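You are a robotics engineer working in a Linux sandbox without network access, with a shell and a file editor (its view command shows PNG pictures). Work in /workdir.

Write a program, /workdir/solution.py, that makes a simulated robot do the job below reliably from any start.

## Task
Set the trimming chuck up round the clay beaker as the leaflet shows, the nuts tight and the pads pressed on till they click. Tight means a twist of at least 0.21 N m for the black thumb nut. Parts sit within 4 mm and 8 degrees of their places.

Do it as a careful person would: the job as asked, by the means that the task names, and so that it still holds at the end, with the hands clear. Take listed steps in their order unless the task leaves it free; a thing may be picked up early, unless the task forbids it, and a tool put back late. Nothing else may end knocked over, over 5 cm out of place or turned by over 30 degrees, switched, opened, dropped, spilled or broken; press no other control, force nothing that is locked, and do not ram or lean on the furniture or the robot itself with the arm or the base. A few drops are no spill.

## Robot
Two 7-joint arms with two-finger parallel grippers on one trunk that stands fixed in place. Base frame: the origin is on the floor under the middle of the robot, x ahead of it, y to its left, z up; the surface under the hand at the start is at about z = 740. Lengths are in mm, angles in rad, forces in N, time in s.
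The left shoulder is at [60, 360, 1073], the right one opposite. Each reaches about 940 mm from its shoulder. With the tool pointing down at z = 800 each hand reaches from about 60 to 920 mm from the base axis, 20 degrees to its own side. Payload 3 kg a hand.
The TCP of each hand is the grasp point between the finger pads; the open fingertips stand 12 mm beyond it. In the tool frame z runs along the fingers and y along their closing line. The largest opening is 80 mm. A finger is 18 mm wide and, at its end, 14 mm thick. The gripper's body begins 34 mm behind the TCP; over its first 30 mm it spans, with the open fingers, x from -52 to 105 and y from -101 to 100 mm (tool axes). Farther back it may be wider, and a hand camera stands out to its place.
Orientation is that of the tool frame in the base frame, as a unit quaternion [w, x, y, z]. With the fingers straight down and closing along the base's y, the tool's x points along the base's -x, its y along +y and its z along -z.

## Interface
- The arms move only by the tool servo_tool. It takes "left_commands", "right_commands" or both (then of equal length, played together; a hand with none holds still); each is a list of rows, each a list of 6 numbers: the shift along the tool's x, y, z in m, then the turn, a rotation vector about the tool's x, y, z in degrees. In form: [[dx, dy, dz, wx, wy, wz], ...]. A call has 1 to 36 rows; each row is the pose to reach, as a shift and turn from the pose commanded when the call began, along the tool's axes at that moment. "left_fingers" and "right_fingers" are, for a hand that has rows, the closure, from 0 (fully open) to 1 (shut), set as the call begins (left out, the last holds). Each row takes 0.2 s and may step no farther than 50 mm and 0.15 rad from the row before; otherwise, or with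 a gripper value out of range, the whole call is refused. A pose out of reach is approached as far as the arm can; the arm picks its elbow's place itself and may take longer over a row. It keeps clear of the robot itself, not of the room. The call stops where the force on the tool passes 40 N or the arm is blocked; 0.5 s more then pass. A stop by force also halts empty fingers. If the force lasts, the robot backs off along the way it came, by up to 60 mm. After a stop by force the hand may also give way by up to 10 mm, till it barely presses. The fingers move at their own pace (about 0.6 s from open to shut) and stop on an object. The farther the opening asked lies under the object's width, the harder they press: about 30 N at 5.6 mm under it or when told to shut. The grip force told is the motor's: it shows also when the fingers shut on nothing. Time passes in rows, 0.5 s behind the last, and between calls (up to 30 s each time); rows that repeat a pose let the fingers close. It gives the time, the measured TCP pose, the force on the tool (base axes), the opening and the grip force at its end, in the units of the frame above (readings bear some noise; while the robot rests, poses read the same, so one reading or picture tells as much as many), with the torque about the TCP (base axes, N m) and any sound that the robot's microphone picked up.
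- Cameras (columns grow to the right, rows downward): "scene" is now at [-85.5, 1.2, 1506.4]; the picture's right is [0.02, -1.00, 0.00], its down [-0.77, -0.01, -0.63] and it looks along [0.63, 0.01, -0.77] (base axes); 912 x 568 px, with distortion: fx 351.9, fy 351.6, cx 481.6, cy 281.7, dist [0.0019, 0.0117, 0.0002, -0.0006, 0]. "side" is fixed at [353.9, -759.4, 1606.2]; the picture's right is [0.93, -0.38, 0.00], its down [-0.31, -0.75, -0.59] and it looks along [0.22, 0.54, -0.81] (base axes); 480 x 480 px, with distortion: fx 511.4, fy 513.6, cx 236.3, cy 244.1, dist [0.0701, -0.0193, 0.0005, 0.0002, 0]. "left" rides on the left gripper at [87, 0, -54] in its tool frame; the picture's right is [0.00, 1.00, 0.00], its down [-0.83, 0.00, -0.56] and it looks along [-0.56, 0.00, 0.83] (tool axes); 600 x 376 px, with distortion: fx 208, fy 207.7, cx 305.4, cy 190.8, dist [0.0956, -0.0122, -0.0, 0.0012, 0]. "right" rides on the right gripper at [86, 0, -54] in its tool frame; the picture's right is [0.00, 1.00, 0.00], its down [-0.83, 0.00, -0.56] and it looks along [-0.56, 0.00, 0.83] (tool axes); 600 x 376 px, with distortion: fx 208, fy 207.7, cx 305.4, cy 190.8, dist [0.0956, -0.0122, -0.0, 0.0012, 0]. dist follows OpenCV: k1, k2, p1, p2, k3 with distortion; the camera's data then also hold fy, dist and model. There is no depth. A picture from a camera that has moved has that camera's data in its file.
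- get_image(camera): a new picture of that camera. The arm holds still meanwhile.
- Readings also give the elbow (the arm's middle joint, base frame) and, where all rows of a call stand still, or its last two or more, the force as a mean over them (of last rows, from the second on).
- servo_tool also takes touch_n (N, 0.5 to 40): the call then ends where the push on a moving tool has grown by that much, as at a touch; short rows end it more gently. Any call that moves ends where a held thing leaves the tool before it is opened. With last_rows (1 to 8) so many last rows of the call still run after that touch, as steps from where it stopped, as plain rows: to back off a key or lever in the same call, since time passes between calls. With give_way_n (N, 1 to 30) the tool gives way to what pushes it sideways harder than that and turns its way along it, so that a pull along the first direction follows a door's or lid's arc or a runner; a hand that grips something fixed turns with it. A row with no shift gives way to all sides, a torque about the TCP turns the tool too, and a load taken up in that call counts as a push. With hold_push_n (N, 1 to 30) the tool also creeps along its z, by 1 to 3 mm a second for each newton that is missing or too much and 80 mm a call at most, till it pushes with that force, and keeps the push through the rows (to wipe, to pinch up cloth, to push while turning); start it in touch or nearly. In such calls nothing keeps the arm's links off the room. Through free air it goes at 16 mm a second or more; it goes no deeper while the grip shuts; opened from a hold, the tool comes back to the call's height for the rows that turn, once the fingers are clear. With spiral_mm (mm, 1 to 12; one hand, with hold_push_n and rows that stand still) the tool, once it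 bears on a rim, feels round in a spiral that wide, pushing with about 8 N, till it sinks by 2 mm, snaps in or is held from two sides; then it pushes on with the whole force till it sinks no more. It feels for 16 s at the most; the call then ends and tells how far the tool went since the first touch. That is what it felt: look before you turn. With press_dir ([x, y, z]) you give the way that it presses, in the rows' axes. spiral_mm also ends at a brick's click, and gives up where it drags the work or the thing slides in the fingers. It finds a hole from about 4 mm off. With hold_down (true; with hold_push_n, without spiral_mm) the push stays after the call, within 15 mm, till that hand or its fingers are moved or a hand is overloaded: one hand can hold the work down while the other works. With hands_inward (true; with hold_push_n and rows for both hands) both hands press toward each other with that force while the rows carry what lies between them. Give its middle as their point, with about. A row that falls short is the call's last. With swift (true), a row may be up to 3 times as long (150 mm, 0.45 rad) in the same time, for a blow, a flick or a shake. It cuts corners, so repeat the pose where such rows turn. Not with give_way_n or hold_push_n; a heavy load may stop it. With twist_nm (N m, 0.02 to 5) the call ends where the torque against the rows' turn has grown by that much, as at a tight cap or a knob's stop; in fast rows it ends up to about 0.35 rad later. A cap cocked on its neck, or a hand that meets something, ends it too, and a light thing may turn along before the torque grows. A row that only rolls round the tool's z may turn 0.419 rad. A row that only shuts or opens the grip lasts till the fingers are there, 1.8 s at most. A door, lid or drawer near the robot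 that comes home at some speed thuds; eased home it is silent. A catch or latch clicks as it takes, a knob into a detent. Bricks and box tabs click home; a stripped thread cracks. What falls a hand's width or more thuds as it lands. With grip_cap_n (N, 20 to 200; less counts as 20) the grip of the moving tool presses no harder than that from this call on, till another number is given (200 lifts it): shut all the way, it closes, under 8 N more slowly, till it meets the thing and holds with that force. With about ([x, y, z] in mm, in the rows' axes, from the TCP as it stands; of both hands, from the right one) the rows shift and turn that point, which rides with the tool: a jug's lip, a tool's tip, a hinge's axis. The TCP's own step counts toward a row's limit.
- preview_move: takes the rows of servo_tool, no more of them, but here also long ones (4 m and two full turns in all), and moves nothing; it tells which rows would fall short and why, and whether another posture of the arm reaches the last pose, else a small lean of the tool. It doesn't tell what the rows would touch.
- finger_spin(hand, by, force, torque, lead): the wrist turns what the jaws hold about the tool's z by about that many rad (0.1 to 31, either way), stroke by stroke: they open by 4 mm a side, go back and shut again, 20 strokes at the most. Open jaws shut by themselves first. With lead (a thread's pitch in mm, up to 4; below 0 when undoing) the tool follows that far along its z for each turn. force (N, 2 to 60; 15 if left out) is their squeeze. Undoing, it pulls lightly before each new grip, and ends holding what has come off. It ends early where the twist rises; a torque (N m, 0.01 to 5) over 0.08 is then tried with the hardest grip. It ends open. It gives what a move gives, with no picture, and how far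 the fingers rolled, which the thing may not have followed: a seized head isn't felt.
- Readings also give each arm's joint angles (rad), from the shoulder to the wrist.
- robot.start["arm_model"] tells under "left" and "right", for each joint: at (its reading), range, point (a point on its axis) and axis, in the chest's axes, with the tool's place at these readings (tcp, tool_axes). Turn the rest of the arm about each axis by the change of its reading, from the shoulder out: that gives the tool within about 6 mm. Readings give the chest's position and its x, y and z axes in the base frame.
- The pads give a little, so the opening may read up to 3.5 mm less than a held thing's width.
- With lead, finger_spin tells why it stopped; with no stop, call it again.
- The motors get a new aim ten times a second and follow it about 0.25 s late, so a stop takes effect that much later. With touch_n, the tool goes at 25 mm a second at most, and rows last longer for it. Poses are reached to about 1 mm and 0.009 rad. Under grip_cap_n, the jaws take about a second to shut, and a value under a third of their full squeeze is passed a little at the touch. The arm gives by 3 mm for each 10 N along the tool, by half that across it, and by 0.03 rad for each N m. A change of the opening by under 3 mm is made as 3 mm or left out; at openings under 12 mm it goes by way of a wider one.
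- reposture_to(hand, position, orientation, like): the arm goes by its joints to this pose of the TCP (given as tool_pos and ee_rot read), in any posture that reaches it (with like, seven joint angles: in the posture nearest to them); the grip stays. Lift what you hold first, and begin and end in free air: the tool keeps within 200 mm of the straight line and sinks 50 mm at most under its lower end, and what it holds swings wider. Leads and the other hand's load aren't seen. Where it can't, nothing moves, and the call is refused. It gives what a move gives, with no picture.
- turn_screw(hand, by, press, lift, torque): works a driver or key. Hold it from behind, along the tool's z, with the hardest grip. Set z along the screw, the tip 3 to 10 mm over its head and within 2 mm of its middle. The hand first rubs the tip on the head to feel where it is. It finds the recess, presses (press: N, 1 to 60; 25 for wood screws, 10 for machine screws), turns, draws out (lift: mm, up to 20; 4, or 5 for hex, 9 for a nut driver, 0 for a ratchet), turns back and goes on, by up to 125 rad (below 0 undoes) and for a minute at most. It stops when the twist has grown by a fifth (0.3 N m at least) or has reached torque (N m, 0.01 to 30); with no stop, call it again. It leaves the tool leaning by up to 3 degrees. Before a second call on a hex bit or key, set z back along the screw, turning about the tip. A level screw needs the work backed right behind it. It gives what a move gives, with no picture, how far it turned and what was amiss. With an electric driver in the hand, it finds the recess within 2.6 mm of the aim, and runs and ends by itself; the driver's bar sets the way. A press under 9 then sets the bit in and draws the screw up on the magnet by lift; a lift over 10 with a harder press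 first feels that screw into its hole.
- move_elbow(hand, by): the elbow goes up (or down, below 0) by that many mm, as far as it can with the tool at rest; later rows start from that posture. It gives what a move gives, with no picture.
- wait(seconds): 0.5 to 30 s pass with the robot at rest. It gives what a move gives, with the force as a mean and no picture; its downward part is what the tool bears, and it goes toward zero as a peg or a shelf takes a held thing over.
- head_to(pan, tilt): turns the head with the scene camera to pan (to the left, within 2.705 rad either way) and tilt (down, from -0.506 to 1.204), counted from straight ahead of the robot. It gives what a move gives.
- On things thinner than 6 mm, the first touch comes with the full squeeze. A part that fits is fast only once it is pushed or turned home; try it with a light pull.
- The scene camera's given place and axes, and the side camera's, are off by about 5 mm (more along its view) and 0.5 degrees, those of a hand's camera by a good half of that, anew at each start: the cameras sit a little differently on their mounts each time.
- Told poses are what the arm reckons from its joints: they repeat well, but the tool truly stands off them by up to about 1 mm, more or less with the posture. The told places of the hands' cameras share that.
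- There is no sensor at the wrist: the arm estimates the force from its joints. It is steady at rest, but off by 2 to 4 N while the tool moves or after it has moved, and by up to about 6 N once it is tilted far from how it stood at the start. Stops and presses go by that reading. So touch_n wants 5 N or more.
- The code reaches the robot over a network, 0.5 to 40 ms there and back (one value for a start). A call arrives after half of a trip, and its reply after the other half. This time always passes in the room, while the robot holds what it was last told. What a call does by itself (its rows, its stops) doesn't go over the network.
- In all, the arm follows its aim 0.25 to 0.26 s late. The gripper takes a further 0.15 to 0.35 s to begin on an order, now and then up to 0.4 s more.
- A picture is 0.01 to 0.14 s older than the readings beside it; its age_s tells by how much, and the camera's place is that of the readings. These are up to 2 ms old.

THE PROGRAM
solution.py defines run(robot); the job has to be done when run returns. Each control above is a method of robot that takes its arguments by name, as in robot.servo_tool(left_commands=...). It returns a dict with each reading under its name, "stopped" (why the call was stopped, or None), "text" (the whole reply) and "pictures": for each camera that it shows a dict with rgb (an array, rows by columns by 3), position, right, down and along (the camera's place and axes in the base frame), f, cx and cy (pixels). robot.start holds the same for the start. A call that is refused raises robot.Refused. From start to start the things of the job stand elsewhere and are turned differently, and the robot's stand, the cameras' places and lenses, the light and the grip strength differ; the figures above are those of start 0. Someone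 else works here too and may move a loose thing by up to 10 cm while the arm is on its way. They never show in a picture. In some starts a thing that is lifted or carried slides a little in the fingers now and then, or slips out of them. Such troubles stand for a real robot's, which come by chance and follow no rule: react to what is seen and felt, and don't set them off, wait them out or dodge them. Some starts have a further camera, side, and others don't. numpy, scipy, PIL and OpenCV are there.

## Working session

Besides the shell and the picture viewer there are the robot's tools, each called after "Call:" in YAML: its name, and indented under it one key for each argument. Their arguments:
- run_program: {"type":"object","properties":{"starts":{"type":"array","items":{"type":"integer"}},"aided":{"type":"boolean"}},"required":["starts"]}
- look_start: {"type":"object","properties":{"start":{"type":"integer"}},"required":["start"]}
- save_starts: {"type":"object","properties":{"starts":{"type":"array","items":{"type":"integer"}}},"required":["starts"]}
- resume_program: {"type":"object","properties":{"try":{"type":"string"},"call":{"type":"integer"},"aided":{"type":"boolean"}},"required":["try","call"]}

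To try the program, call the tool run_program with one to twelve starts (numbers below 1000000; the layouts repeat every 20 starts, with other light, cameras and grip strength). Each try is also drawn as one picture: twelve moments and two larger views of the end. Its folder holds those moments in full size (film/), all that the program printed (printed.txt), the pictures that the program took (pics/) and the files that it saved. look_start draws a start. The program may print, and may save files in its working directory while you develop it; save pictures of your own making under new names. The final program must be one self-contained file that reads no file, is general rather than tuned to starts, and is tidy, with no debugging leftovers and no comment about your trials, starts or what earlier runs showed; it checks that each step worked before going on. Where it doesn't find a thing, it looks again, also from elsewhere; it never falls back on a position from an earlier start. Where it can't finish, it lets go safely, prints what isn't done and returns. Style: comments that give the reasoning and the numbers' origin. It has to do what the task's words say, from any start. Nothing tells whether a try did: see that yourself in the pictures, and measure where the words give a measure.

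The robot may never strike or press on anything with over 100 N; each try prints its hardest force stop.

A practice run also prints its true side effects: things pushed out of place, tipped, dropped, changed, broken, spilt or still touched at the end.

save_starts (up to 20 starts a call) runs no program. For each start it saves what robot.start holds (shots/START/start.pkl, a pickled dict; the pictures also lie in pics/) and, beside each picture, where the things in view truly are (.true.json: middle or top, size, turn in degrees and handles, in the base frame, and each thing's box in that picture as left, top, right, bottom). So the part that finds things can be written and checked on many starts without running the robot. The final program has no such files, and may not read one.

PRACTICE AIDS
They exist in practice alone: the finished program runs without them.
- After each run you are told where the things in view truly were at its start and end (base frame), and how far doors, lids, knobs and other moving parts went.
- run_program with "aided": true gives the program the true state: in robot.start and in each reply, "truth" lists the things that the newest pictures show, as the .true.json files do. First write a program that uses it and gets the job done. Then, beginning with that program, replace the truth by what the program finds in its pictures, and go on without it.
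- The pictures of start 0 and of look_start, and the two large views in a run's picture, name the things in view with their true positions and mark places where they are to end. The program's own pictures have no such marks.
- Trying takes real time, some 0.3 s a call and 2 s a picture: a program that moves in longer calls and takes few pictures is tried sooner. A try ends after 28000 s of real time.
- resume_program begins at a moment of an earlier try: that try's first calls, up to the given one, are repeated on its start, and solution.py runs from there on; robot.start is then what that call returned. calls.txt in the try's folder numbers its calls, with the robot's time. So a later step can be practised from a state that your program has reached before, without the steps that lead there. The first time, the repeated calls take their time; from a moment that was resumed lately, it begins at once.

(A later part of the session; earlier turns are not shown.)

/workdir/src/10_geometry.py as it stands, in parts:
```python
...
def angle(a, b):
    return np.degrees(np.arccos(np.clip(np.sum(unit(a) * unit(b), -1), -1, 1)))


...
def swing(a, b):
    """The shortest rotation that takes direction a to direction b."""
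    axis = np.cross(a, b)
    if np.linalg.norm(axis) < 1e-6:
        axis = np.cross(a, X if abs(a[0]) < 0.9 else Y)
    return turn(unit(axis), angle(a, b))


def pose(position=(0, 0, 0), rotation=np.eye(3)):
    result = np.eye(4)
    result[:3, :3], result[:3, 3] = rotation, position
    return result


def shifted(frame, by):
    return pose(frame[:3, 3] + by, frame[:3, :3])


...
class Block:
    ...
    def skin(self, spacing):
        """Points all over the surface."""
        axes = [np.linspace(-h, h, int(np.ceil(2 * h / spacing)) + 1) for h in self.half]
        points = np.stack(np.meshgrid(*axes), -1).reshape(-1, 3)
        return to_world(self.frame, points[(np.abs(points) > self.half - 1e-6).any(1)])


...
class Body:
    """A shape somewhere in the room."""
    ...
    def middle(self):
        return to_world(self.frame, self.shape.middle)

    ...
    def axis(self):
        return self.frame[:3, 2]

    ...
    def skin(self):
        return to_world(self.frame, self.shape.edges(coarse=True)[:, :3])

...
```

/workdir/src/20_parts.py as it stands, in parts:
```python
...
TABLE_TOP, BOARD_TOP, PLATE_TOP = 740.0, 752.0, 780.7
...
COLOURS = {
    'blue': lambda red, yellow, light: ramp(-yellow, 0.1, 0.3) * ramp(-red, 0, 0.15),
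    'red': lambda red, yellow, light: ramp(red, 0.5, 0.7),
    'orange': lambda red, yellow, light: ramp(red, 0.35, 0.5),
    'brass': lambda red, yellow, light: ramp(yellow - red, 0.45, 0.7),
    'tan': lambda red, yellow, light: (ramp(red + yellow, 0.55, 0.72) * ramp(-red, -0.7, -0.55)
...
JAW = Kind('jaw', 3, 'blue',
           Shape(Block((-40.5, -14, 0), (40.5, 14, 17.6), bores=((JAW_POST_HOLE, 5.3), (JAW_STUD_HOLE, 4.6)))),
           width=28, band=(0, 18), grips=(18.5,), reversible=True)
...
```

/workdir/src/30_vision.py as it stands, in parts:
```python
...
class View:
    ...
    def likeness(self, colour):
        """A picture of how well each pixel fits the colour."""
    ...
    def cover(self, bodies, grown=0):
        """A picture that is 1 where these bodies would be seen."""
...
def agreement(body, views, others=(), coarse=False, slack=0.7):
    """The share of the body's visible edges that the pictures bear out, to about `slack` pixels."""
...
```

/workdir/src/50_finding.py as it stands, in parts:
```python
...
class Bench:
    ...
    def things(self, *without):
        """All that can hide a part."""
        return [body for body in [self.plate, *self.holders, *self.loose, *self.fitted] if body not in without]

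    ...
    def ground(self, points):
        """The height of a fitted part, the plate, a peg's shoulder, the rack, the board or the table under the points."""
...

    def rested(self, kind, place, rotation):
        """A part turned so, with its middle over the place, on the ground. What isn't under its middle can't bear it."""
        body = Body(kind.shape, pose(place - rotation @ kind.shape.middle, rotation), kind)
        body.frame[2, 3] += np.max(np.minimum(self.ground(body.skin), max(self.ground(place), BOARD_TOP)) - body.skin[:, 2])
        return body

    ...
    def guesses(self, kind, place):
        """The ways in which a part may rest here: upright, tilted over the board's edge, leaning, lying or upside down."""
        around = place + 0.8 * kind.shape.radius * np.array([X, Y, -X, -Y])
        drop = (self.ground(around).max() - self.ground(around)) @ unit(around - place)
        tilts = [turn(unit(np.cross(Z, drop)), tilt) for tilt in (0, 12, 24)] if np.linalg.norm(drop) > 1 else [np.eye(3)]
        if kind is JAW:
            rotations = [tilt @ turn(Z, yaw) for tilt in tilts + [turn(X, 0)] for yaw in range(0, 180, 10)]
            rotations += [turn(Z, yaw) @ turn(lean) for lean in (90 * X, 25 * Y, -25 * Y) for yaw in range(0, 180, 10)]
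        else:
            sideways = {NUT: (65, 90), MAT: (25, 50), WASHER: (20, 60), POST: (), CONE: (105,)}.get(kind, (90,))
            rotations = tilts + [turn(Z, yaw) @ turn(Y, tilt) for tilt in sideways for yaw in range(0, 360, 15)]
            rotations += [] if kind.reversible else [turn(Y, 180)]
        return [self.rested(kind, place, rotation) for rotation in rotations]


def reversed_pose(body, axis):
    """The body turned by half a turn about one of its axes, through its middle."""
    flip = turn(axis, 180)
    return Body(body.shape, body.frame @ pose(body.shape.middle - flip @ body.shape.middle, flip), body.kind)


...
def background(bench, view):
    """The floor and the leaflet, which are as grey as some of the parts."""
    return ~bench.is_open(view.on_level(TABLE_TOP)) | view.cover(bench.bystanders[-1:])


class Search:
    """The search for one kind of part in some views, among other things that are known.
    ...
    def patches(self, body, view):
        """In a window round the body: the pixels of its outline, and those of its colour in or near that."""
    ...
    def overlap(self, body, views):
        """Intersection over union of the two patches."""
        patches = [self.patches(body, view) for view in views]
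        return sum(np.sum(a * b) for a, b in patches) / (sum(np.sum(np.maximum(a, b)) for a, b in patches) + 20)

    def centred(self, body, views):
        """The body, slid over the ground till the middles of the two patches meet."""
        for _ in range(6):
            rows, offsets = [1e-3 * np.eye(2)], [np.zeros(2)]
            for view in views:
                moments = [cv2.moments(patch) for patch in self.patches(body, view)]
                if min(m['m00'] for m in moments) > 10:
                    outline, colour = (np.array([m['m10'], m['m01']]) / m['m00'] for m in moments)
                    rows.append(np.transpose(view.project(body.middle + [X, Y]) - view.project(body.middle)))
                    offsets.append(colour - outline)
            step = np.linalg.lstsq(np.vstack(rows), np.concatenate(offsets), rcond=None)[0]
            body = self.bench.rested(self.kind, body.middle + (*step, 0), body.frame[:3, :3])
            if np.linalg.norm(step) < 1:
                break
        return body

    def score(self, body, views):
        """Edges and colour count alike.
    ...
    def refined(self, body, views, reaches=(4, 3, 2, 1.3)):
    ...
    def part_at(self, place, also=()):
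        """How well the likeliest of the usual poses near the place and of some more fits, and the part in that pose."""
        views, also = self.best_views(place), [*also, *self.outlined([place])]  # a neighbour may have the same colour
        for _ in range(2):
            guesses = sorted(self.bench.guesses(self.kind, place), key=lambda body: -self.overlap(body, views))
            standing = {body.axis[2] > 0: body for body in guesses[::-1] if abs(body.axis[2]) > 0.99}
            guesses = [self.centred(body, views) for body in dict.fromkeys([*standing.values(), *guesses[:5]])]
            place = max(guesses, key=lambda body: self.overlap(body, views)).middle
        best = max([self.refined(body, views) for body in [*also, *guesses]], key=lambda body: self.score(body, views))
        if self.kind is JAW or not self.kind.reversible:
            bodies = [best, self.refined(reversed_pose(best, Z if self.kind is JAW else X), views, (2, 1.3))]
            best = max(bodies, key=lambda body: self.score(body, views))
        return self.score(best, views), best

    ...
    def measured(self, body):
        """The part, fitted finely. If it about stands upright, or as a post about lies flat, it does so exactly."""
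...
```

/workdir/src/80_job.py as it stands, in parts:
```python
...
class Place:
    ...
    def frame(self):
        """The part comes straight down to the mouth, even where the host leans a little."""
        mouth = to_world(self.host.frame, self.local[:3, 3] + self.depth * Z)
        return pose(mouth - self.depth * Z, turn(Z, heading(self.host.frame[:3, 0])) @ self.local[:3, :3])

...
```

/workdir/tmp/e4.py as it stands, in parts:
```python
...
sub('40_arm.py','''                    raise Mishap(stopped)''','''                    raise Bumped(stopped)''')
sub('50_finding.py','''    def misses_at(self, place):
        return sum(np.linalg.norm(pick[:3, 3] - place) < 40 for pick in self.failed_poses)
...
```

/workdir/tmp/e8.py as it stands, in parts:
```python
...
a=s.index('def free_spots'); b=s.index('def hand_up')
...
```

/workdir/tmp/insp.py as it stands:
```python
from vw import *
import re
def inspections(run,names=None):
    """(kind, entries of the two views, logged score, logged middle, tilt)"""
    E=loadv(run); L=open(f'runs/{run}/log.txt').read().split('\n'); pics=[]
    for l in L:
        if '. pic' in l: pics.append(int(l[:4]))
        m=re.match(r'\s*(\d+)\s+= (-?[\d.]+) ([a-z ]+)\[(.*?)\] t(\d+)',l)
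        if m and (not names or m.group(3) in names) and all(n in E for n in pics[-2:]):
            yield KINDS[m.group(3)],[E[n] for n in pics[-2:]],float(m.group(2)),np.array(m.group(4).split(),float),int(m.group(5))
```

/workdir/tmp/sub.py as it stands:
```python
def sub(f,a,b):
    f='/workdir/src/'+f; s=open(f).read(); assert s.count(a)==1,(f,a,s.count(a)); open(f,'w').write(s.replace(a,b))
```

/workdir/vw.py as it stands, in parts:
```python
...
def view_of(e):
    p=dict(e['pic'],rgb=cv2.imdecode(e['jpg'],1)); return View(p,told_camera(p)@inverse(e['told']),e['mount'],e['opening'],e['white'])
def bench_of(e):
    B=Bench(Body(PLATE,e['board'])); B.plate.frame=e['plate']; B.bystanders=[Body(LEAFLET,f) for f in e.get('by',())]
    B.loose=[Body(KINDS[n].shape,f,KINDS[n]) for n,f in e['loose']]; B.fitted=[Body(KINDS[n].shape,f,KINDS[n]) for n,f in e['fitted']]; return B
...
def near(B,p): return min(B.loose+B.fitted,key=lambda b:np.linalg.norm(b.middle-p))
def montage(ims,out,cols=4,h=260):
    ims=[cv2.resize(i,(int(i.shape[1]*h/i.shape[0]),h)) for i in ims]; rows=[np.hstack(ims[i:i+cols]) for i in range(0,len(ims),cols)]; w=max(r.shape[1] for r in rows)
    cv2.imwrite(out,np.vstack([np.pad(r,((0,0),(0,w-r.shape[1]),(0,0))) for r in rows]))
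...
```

View /workdir/tmp/a.png

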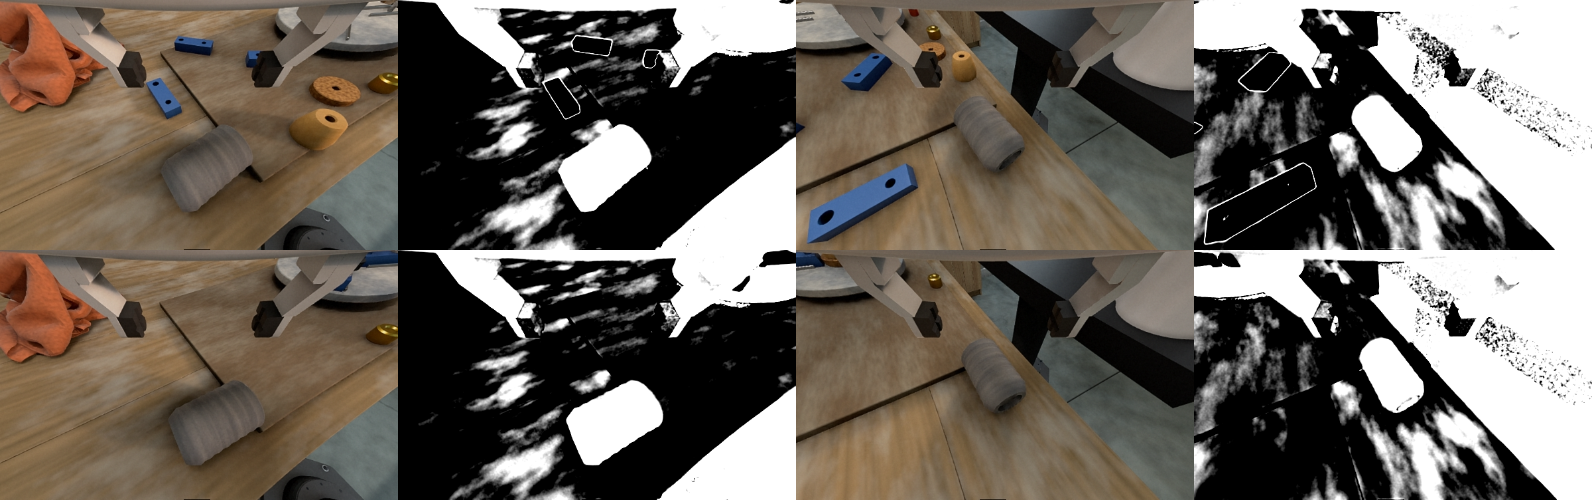

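```bash
cd /workdir; cat > tmp/m3.py <<'E'
from insp import *
for i,(kind,es,sc,mid,t) in enumerate(inspections('030_start60',['beaker'])):
    if i>1: break
    V=[view_of(e) for e in es]; B=bench_of(es[-1]); part=near(B,mid); S=Search(B,kind,V,B.things(part),part.middle[2])
    d=lambda b:f'{b.middle.round()} {b.axis.round(2)} ov{S.overlap(b,V):.2f} ed{agreement(b,V,S.others,coarse=True):.2f} sc{S.score(b,V):.2f}'
    print('prior',d(part)); place=part.middle
    for _ in range(2):
        guesses = sorted(B.guesses(kind, place), key=lambda body: -S.overlap(body, V))
        standing = {body.axis[2] > 0: body for body in guesses[::-1] if abs(body.axis[2]) > 0.99}
        guesses = [S.centred(body, V) for body in dict.fromkeys([*standing.values(), *guesses[:5]])]
        place = max(guesses, key=lambda body: S.overlap(body, V)).middle
    for g in guesses: print('  ',d(g),'->',d(S.refined(g,V)))
    p=np.array([(429,346,768),(421,340,769)][i]); b=Body(kind.shape,pose(p,swing(Z,Y))@pose(-kind.shape.middle),kind); print('true',d(b),d(S.refined(b,V)))
E
./py tmp/m3.py
```

```text
prior [428. 356. 768.] [-0.09  1.    0.02] ov0.60 ed0.20 sc0.40
   [429. 360. 784.] [ 0.  0. -1.] ov0.60 ed0.10 sc0.31 -> [427. 361. 784.] [-0.03  0.05 -1.  ] ov0.62 ed0.17 sc0.36
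   [430. 356. 784.] [0. 0. 1.] ov0.60 ed0.09 sc0.35 -> [429. 356. 784.] [ 0.03 -0.    1.  ] ov0.61 ed0.11 sc0.36
   [436. 359. 769.] [0. 1. 0.] ov0.51 ed0.08 sc0.30 -> [434. 359. 769.] [ 0.04  1.   -0.04] ov0.55 ed0.11 sc0.33
   [434. 356. 769.] [0.26 0.97 0.  ] ov0.56 ed0.10 sc0.33 -> [435. 356. 768.] [0.22 0.98 0.02] ov0.56 ed0.12 sc0.34
   [434. 368. 769.] [-0.26  0.97  0.  ] ov0.41 ed0.05 sc0.23 -> [433. 367. 769.] [-0.28  0.96  0.01] ov0.43 ed0.07 sc0.25
true [429. 346. 768.] [0. 1. 0.] ov0.76 ed0.22 sc0.49 [429. 346. 768.] [-0.1   0.99  0.01] ov0.78 ed0.50 sc0.64
prior [428. 356. 767.] [-0.09  1.   -0.01] ov0.44 ed0.09 sc0.27
   [420. 349. 784.] [0. 0. 1.] ov0.66 ed0.09 sc0.38 -> [421. 350. 783.] [-0.01 -0.02  1.  ] ov0.66 ed0.15 sc0.41
   [419. 353. 784.] [ 0.  0. -1.] ov0.67 ed0.11 sc0.35 -> [421. 356. 784.] [ 0.01  0.04 -1.  ] ov0.68 ed0.21 sc0.41
   [426. 354. 769.] [0. 1. 0.] ov0.51 ed0.08 sc0.30 -> [427. 353. 769.] [-0.01  1.   -0.03] ov0.50 ed0.13 sc0.32
   [426. 348. 769.] [0.26 0.97 0.  ] ov0.62 ed0.12 sc0.37 -> [426. 347. 768.] [ 0.25  0.97 -0.06] ov0.63 ed0.17 sc0.36
   [426. 344. 771.] [0.5  0.87 0.  ] ov0.61 ed0.11 sc0.36 -> [426. 343. 772.] [ 0.48  0.88 -0.06] ov0.62 ed0.13 sc0.38
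true [421. 340. 769.] [0. 1. 0.] ov0.83 ed0.34 sc0.59 [421. 340. 768.] [0.03 1.   0.01] ov0.84 ed0.53 sc0.69
```

```bash
cd /workdir; cat > tmp/e9.py <<'E'
from sub import sub
sub('50_finding.py','''    def rested(self, kind, place, rotation):
        """A part turned so, with its middle over the place, on the ground. What isn't under its middle can't bear it."""
        body = Body(kind.shape, pose(place - rotation @ kind.shape.middle, rotation), kind)
        body.frame[2, 3] += np.max(np.minimum(self.ground(body.skin), max(self.ground(place), BOARD_TOP)) - body.skin[:, 2])
''','''    def rested(self, kind, place, rotation, level=None):
        """A part turned so, with its middle over the place. It rests on nothing higher than the level, or the ground there."""
        body = Body(kind.shape, pose(place - rotation @ kind.shape.middle, rotation), kind)
        body.frame[2, 3] += np.max(np.minimum(self.ground(body.skin), level or self.ground(place)) - body.skin[:, 2])
''')
sub('50_finding.py','''        return [self.rested(kind, place, rotation) for rotation in rotations]
''','''        levels = set(self.ground(np.vstack([place, around])))
        return [self.rested(kind, place, rotation, level) for rotation in rotations for level in levels]
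''')
sub('50_finding.py','''        """The body, slid over the ground till the middles of the two patches meet."""''','''        """The body, slid at its height till the middles of the two patches meet."""''')
sub('50_finding.py','''            body = self.bench.rested(self.kind, body.middle + (*step, 0), body.frame[:3, :3])
''','''            body = Body(body.shape, shifted(body.frame, (*step, 0)), self.kind)
''')
sub('50_finding.py','''            standing = {body.axis[2] > 0: body for body in guesses[::-1] if abs(body.axis[2]) > 0.99}
            guesses = [self.centred(body, views) for body in dict.fromkeys([*standing.values(), *guesses[:5]])]
''','''            stances = {(round(body.axis[2], 2), round(body.middle[2] / 6)): body for body in guesses[::-1]}
            guesses = [self.centred(body, views) for body in dict.fromkeys([*stances.values(), *guesses[:5]])]
''')
sub('50_finding.py','''        if self.kind is JAW or not self.kind.reversible:
            bodies = [best, self.refined(reversed_pose(best, Z if self.kind is JAW else X), views, (2, 1.3))]
            best = max(bodies, key=lambda body: self.score(body, views))
''','''        best = max(best, self.refined(best, views, (9, 6, 4, 3, 2, 1.3)), key=lambda body: self.score(body, views))
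        if self.kind is JAW or not self.kind.reversible:
            other_way = self.refined(reversed_pose(best, Z if self.kind is JAW else X), views, (2, 1.3))
            best = max(best, other_way, key=lambda body: self.score(body, views))
''')
E
./py tmp/e9.py; cat > tmp/reinsp.py <<'E'
"""re-run logged inspections with the current sources; prints differences"""
from insp import *
tot=0; T=0; D=[]
for run in sum((sorted(glob.glob(f'runs/{p}*')) for p in sys.argv[1:]),[]):
    run=run[5:]
    for kind,es,sc,mid,t in inspections(run,os.environ.get('K') and os.environ['K'].split(',')):
        V=[view_of(e) for e in es]; B=bench_of(es[-1]); part=min((b for b in B.loose if b.kind is kind),key=lambda b:np.linalg.norm(b.middle-mid)); t0=time.time()
        S=Search(B,kind,V,B.things(part),part.middle[2]); s,b=S.part_at(part.middle,[part]); b=S.measured(b); T+=time.time()-t0; tot+=1; D.append(s-sc)
        tt=angle(b.axis,Z); dt=abs(tt-t) if not kind.reversible else min(abs(tt-t),abs(180-tt-t))
        if max(s,sc)>0.4 and (abs(s-sc)>0.06 or np.linalg.norm(b.middle-mid)>1.5 or dt>6):
            tr=min((x for x in es[-1]['truth'] or [] if 'centre' in x),key=lambda x:np.linalg.norm(x['centre']-mid),default=None)
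            print(run[-8:],es[-1]['n'],kind.name,f'{sc:.2f}>{s:.2f}',mid,(b.middle-mid).round(1),f't{t}>{tt:.0f}',tr and np.linalg.norm(tr['centre']-mid)<20 and ((tr['centre']-mid).round(),tr['tilt']) or '',flush=True)
print(tot,'inspections',f'{T/tot:.1f}s each, mean change {np.mean(D):.3f}')
E
timeout 570 ./py tmp/reinsp.py 030_start60 030_start61 030_start63 030_start66 030_start67 030_start69 030_start72 030_start73 030_start77
```

```text
_start60 1059 beaker 0.41>0.43 [421.  351.1 784. ] [ 0.1  5.6 -0. ] t0>0 
_start60 1076 beaker 0.36>0.42 [422.4 352.2 784. ] [0.1 6.1 0. ] t0>0 
_start60 1105 beaker 0.30>0.40 [422.2 345.3 784. ] [ 0.2  0.7 -0. ] t0>0 
_start60 1255 beaker 0.32>0.68 [425.  343.9 770.9] [-4.3 -3.9 -3.5] t88>90 
199 inspections 0.6s each, mean change 0.005
```

```bash
cd /workdir; sed -i 's/standing = {body.axis\[2\] > 0: body for body in guesses\[::-1\] if abs(body.axis\[2\]) > 0.99}/standing = {(round(body.axis[2], 2), round(body.middle[2] \/ 6)): body for body in guesses[::-1]}/' tmp/m3.py; cat >> tmp/m3.py <<'E'
    print('centred true',d(S.centred(b,V)))
    if i==0: montage([np.dstack([255*S.patches(b,v)[0],255*S.patches(b,v)[1],0*S.patches(b,v)[1]]).astype(np.uint8)[::-1,::-1] for v in V]+[np.dstack([255*np.uint8(S.masks[v])]*3)[::-1,::-1] for v in V],'tmp/a.png',4,260)
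E
./py tmp/m3.py
```

```text
prior [428. 356. 768.] [-0.09  1.    0.02] ov0.60 ed0.20 sc0.40
   [436. 359. 769.] [0. 1. 0.] ov0.51 ed0.08 sc0.30 -> [434. 359. 769.] [ 0.04  1.   -0.04] ov0.55 ed0.11 sc0.33
   [429. 360. 784.] [ 0.  0. -1.] ov0.60 ed0.10 sc0.31 -> [427. 361. 784.] [-0.03  0.05 -1.  ] ov0.62 ed0.17 sc0.36
   [430. 356. 784.] [0. 0. 1.] ov0.60 ed0.09 sc0.35 -> [429. 356. 784.] [ 0.03 -0.    1.  ] ov0.61 ed0.11 sc0.36
   [434. 356. 769.] [0.26 0.97 0.  ] ov0.56 ed0.10 sc0.33 -> [435. 356. 768.] [0.22 0.98 0.02] ov0.56 ed0.12 sc0.34
   [434. 368. 769.] [-0.26  0.97  0.  ] ov0.41 ed0.05 sc0.23 -> [433. 367. 769.] [-0.28  0.96  0.01] ov0.43 ed0.07 sc0.25
true [429. 346. 768.] [0. 1. 0.] ov0.76 ed0.22 sc0.49 [429. 346. 768.] [-0.1   0.99  0.01] ov0.78 ed0.50 sc0.64
centred true [436. 358. 768.] [0. 1. 0.] ov0.53 ed0.09 sc0.31
prior [428. 356. 767.] [-0.09  1.   -0.01] ov0.44 ed0.09 sc0.27
   [426. 354. 769.] [0. 1. 0.] ov0.51 ed0.08 sc0.30 -> [427. 353. 769.] [-0.01  1.   -0.03] ov0.50 ed0.13 sc0.32
   [420. 349. 784.] [0. 0. 1.] ov0.66 ed0.09 sc0.38 -> [421. 350. 783.] [-0.01 -0.02  1.  ] ov0.66 ed0.15 sc0.41
   [419. 353. 784.] [ 0.  0. -1.] ov0.67 ed0.11 sc0.35 -> [421. 356. 784.] [ 0.01  0.04 -1.  ] ov0.68 ed0.21 sc0.41
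   [426. 348. 769.] [0.26 0.97 0.  ] ov0.62 ed0.12 sc0.37 -> [426. 347. 768.] [ 0.25  0.97 -0.06] ov0.63 ed0.17 sc0.36
   [426. 344. 769.] [0.5  0.87 0.  ] ov0.60 ed0.12 sc0.36 -> [426. 344. 769.] [ 0.51  0.86 -0.01] ov0.60 ed0.12 sc0.36
true [421. 340. 769.] [0. 1. 0.] ov0.83 ed0.34 sc0.59 [421. 340. 768.] [0.03 1.   0.01] ov0.84 ed0.53 sc0.69
centred true [426. 350. 769.] [0. 1. 0.] ov0.56 ed0.09 sc0.32
```

View /workdir/tmp/a.png

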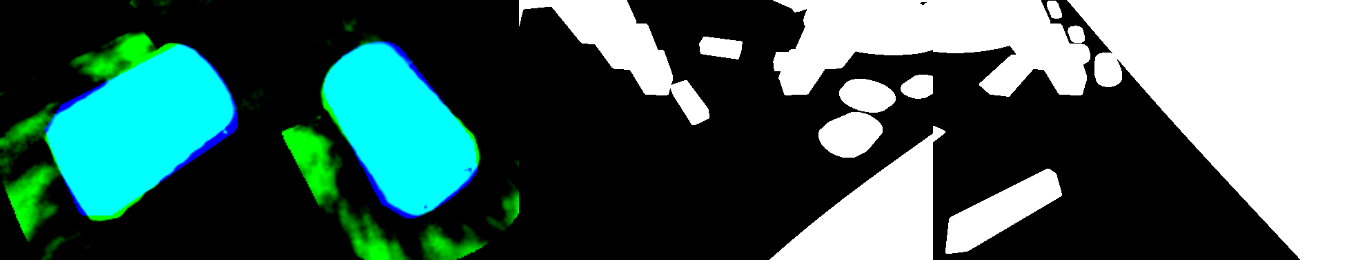

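```bash
cd /workdir; grep -n "def likeness" -B22 -A10 src/30_vision.py | sed -n 1,60p; cat > tmp/m4.py <<'E'
from insp import *
COLOURS['light']=lambda r,y,l:l
for run in sorted(glob.glob('runs/030*')):
    for i,(kind,es,sc,mid,t) in enumerate(inspections(run[5:],['beaker'])):
        if i: break
        V=[view_of(e) for e in es]; B=bench_of(es[-1]); part=near(B,mid); o=''
        for v in V:
            ins=cv2.erode(v.cover([part]),np.ones((15,15)))>0; l=v.likeness('light'); g=v.likeness('grey')
            out=(cv2.dilate(v.cover(B.things()+v.screens),np.ones((25,25)))==0)&(background(B,v)==0)
            o+=f' in {np.percentile(l[ins],[10,50,90,98]).round(2)} wood grey share {np.mean(g[out]>.5):.2f} {np.percentile(l[out&(g>.5)],[10,50]).round(2) if (out&(g>.5)).any() else ""} |'
        print(run[-2:],t,o)
E
./py tmp/m4.py
```

```text
57-
58-    @property
59-    def eye(self):
60-        return self.frame[:3, 3]
61-
62-    def project(self, points):
63-        p = to_local(self.frame, points)
64-        x, y = (p[..., i] / np.maximum(p[..., 2], 1e-3) for i in (0, 1))
65-        k1, k2, p1, p2, k3 = self.lens
66-        r2 = np.minimum(x * x + y * y, 4.0)  # the lens's polynomial folds back far outside the picture
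67-        gain = 1 + r2 * (k1 + r2 * (k2 + r2 * k3))
68-        x, y = np.clip(x, -4, 4), np.clip(y, -4, 4)
69-        bent = [x * gain + 2 * p1 * x * y + p2 * (r2 + 2 * x * x), y * gain + 2 * p2 * x * y + p1 * (r2 + 2 * y * y)]
70-        return np.stack(bent, -1) * self.focal + self.centre
71-
72-    def on_level(self, height):
73-        """For each pixel, the point of this level that lies behind it."""
74-        flat = (np.mgrid[:self.size[0], :self.size[1]].T - self.centre) / self.focal
75-        flat = cv2.undistortPoints(flat.reshape(-1, 1, 2), np.eye(3), self.lens).reshape(flat.shape)
76-        rays = flat @ self.frame[:3, :2].T + self.frame[:3, 2]
77-        return self.eye + rays * (height - self.eye[2]) / np.minimum(rays[..., 2:], -1e-3)
78-
79:    def likeness(self, colour):
80-        """A picture of how well each pixel fits the colour."""
81-        key = colour, tuple(self.white)
82-        if key not in self.tints:
83-            logs = np.log(cv2.GaussianBlur(self.rgb.astype(np.float32), (0, 0), 0.8) / self.white + 6)
84-            red, yellow = logs[..., 0] - logs[..., 1], logs[..., 1] - logs[..., 2]
85-            wood = (np.abs(red - 0.17) < 0.08) & (np.abs(yellow - 0.22) < 0.13)
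86-            light = logs[..., 1] - np.median(logs[..., 1][wood] if wood.mean() > 0.02 else logs[..., 1])
87-            self.tints[key] = COLOURS[colour](red, yellow, light).astype(np.float32)
88-        return self.tints[key]
89-
60 91  in [-0.41 -0.14  0.01  0.05] wood grey share 0.11 [-0.02  0.12] | in [-0.65 -0.09  0.    0.06] wood grey share 0.23 [0.05 0.17] |
61 0  in [-0.97 -0.54 -0.36 -0.31] wood grey share 0.01 [-0.11  0.15] | in [-0.69 -0.3   0.01  0.14] wood grey share 0.03 [0.24 0.27] |
63 0  in [-1.01 -0.69 -0.44 -0.26] wood grey share 0.07 [0.15 0.21] | in [-0.79 -0.31 -0.08  0.01] wood grey share 0.03 [0.25 0.32] |
65 0  in [-1.12 -0.43 -0.05  0.04] wood grey share 0.02 [-0.08  0.21] | in [-0.87 -0.41 -0.07 -0.01] wood grey share 0.04 [0.16 0.21] |
66 0  in [-0.99 -0.66 -0.5  -0.36] wood grey share 0.00 [-0.1   0.01] | in [-0.85 -0.55 -0.24 -0.11] wood grey share 0.01 [0.12 0.33] |
67 90  in [-0.28 -0.17  0.01  0.08] wood grey share 0.03 [-0.01  0.24] | in [-0.42 -0.22 -0.08 -0.04] wood grey share 0.05 [0.09 0.26] |
68 89  in [-0.6  -0.38 -0.13 -0.08] wood grey share 0.01 [-0.3  -0.13] | in [-0.37 -0.21 -0.09 -0.06] wood grey share 0.01 [0.  0.1] |
69 0  in [-0.66 -0.42 -0.24 -0.14] wood grey share 0.02 [0.14 0.3 ] | in [-0.73 -0.55 -0.33 -0.12] wood grey share 0.02 [-0.26  0.17] |
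71 0  in [-1.02 -0.73 -0.46 -0.25] wood grey share 0.02 [0.01 0.11] | in [-0.8  -0.43 -0.14 -0.04] wood grey share 0.01 [0.2  0.24] |
72 0  in [-0.48 -0.1   0.12  0.16] wood grey share 0.02 [0.32 0.4 ] | in [-1.   -0.44 -0.14 -0.07] wood grey share 0.01 [0.01 0.23] |
73 89  in [-0.58 -0.44 -0.16 -0.1 ] wood grey share 0.00 [0.31 0.34] | in [-0.35 -0.27 -0.17 -0.12] wood grey share 0.00 [0.04 0.25] |
77 0  in [-0.76 -0.4  -0.09 -0.02] wood grey share 0.02 [0.24 0.36] | in [-0.74 -0.54 -0.37 -0.27] wood grey share 0.01 [0.25 0.28] |
```

```bash
cd /workdir; ls; wc -l src/*.py
```

```text
ba.py
build.py
col.py
collect.py
crops.py
data
dbg.py
dev.py
exp1.py
exp2.py
exp3.py
fit0.py
flip.py
keep
lg
lib0.py
log.txt
meas.py
mont.py
pics
py
rep.py
runs
shim.py
shots
shp.py
slip.py
solution.py
src
start0
t_cache.py
t_find.py
t_plan.py
t_plate.py
tmp
vw.py
   270 src/10_geometry.py
   121 src/20_parts.py
   270 src/30_vision.py
   186 src/40_arm.py
   412 src/50_finding.py
   300 src/60_planning.py
   169 src/70_looking.py
   418 src/80_job.py
  2146 total
```

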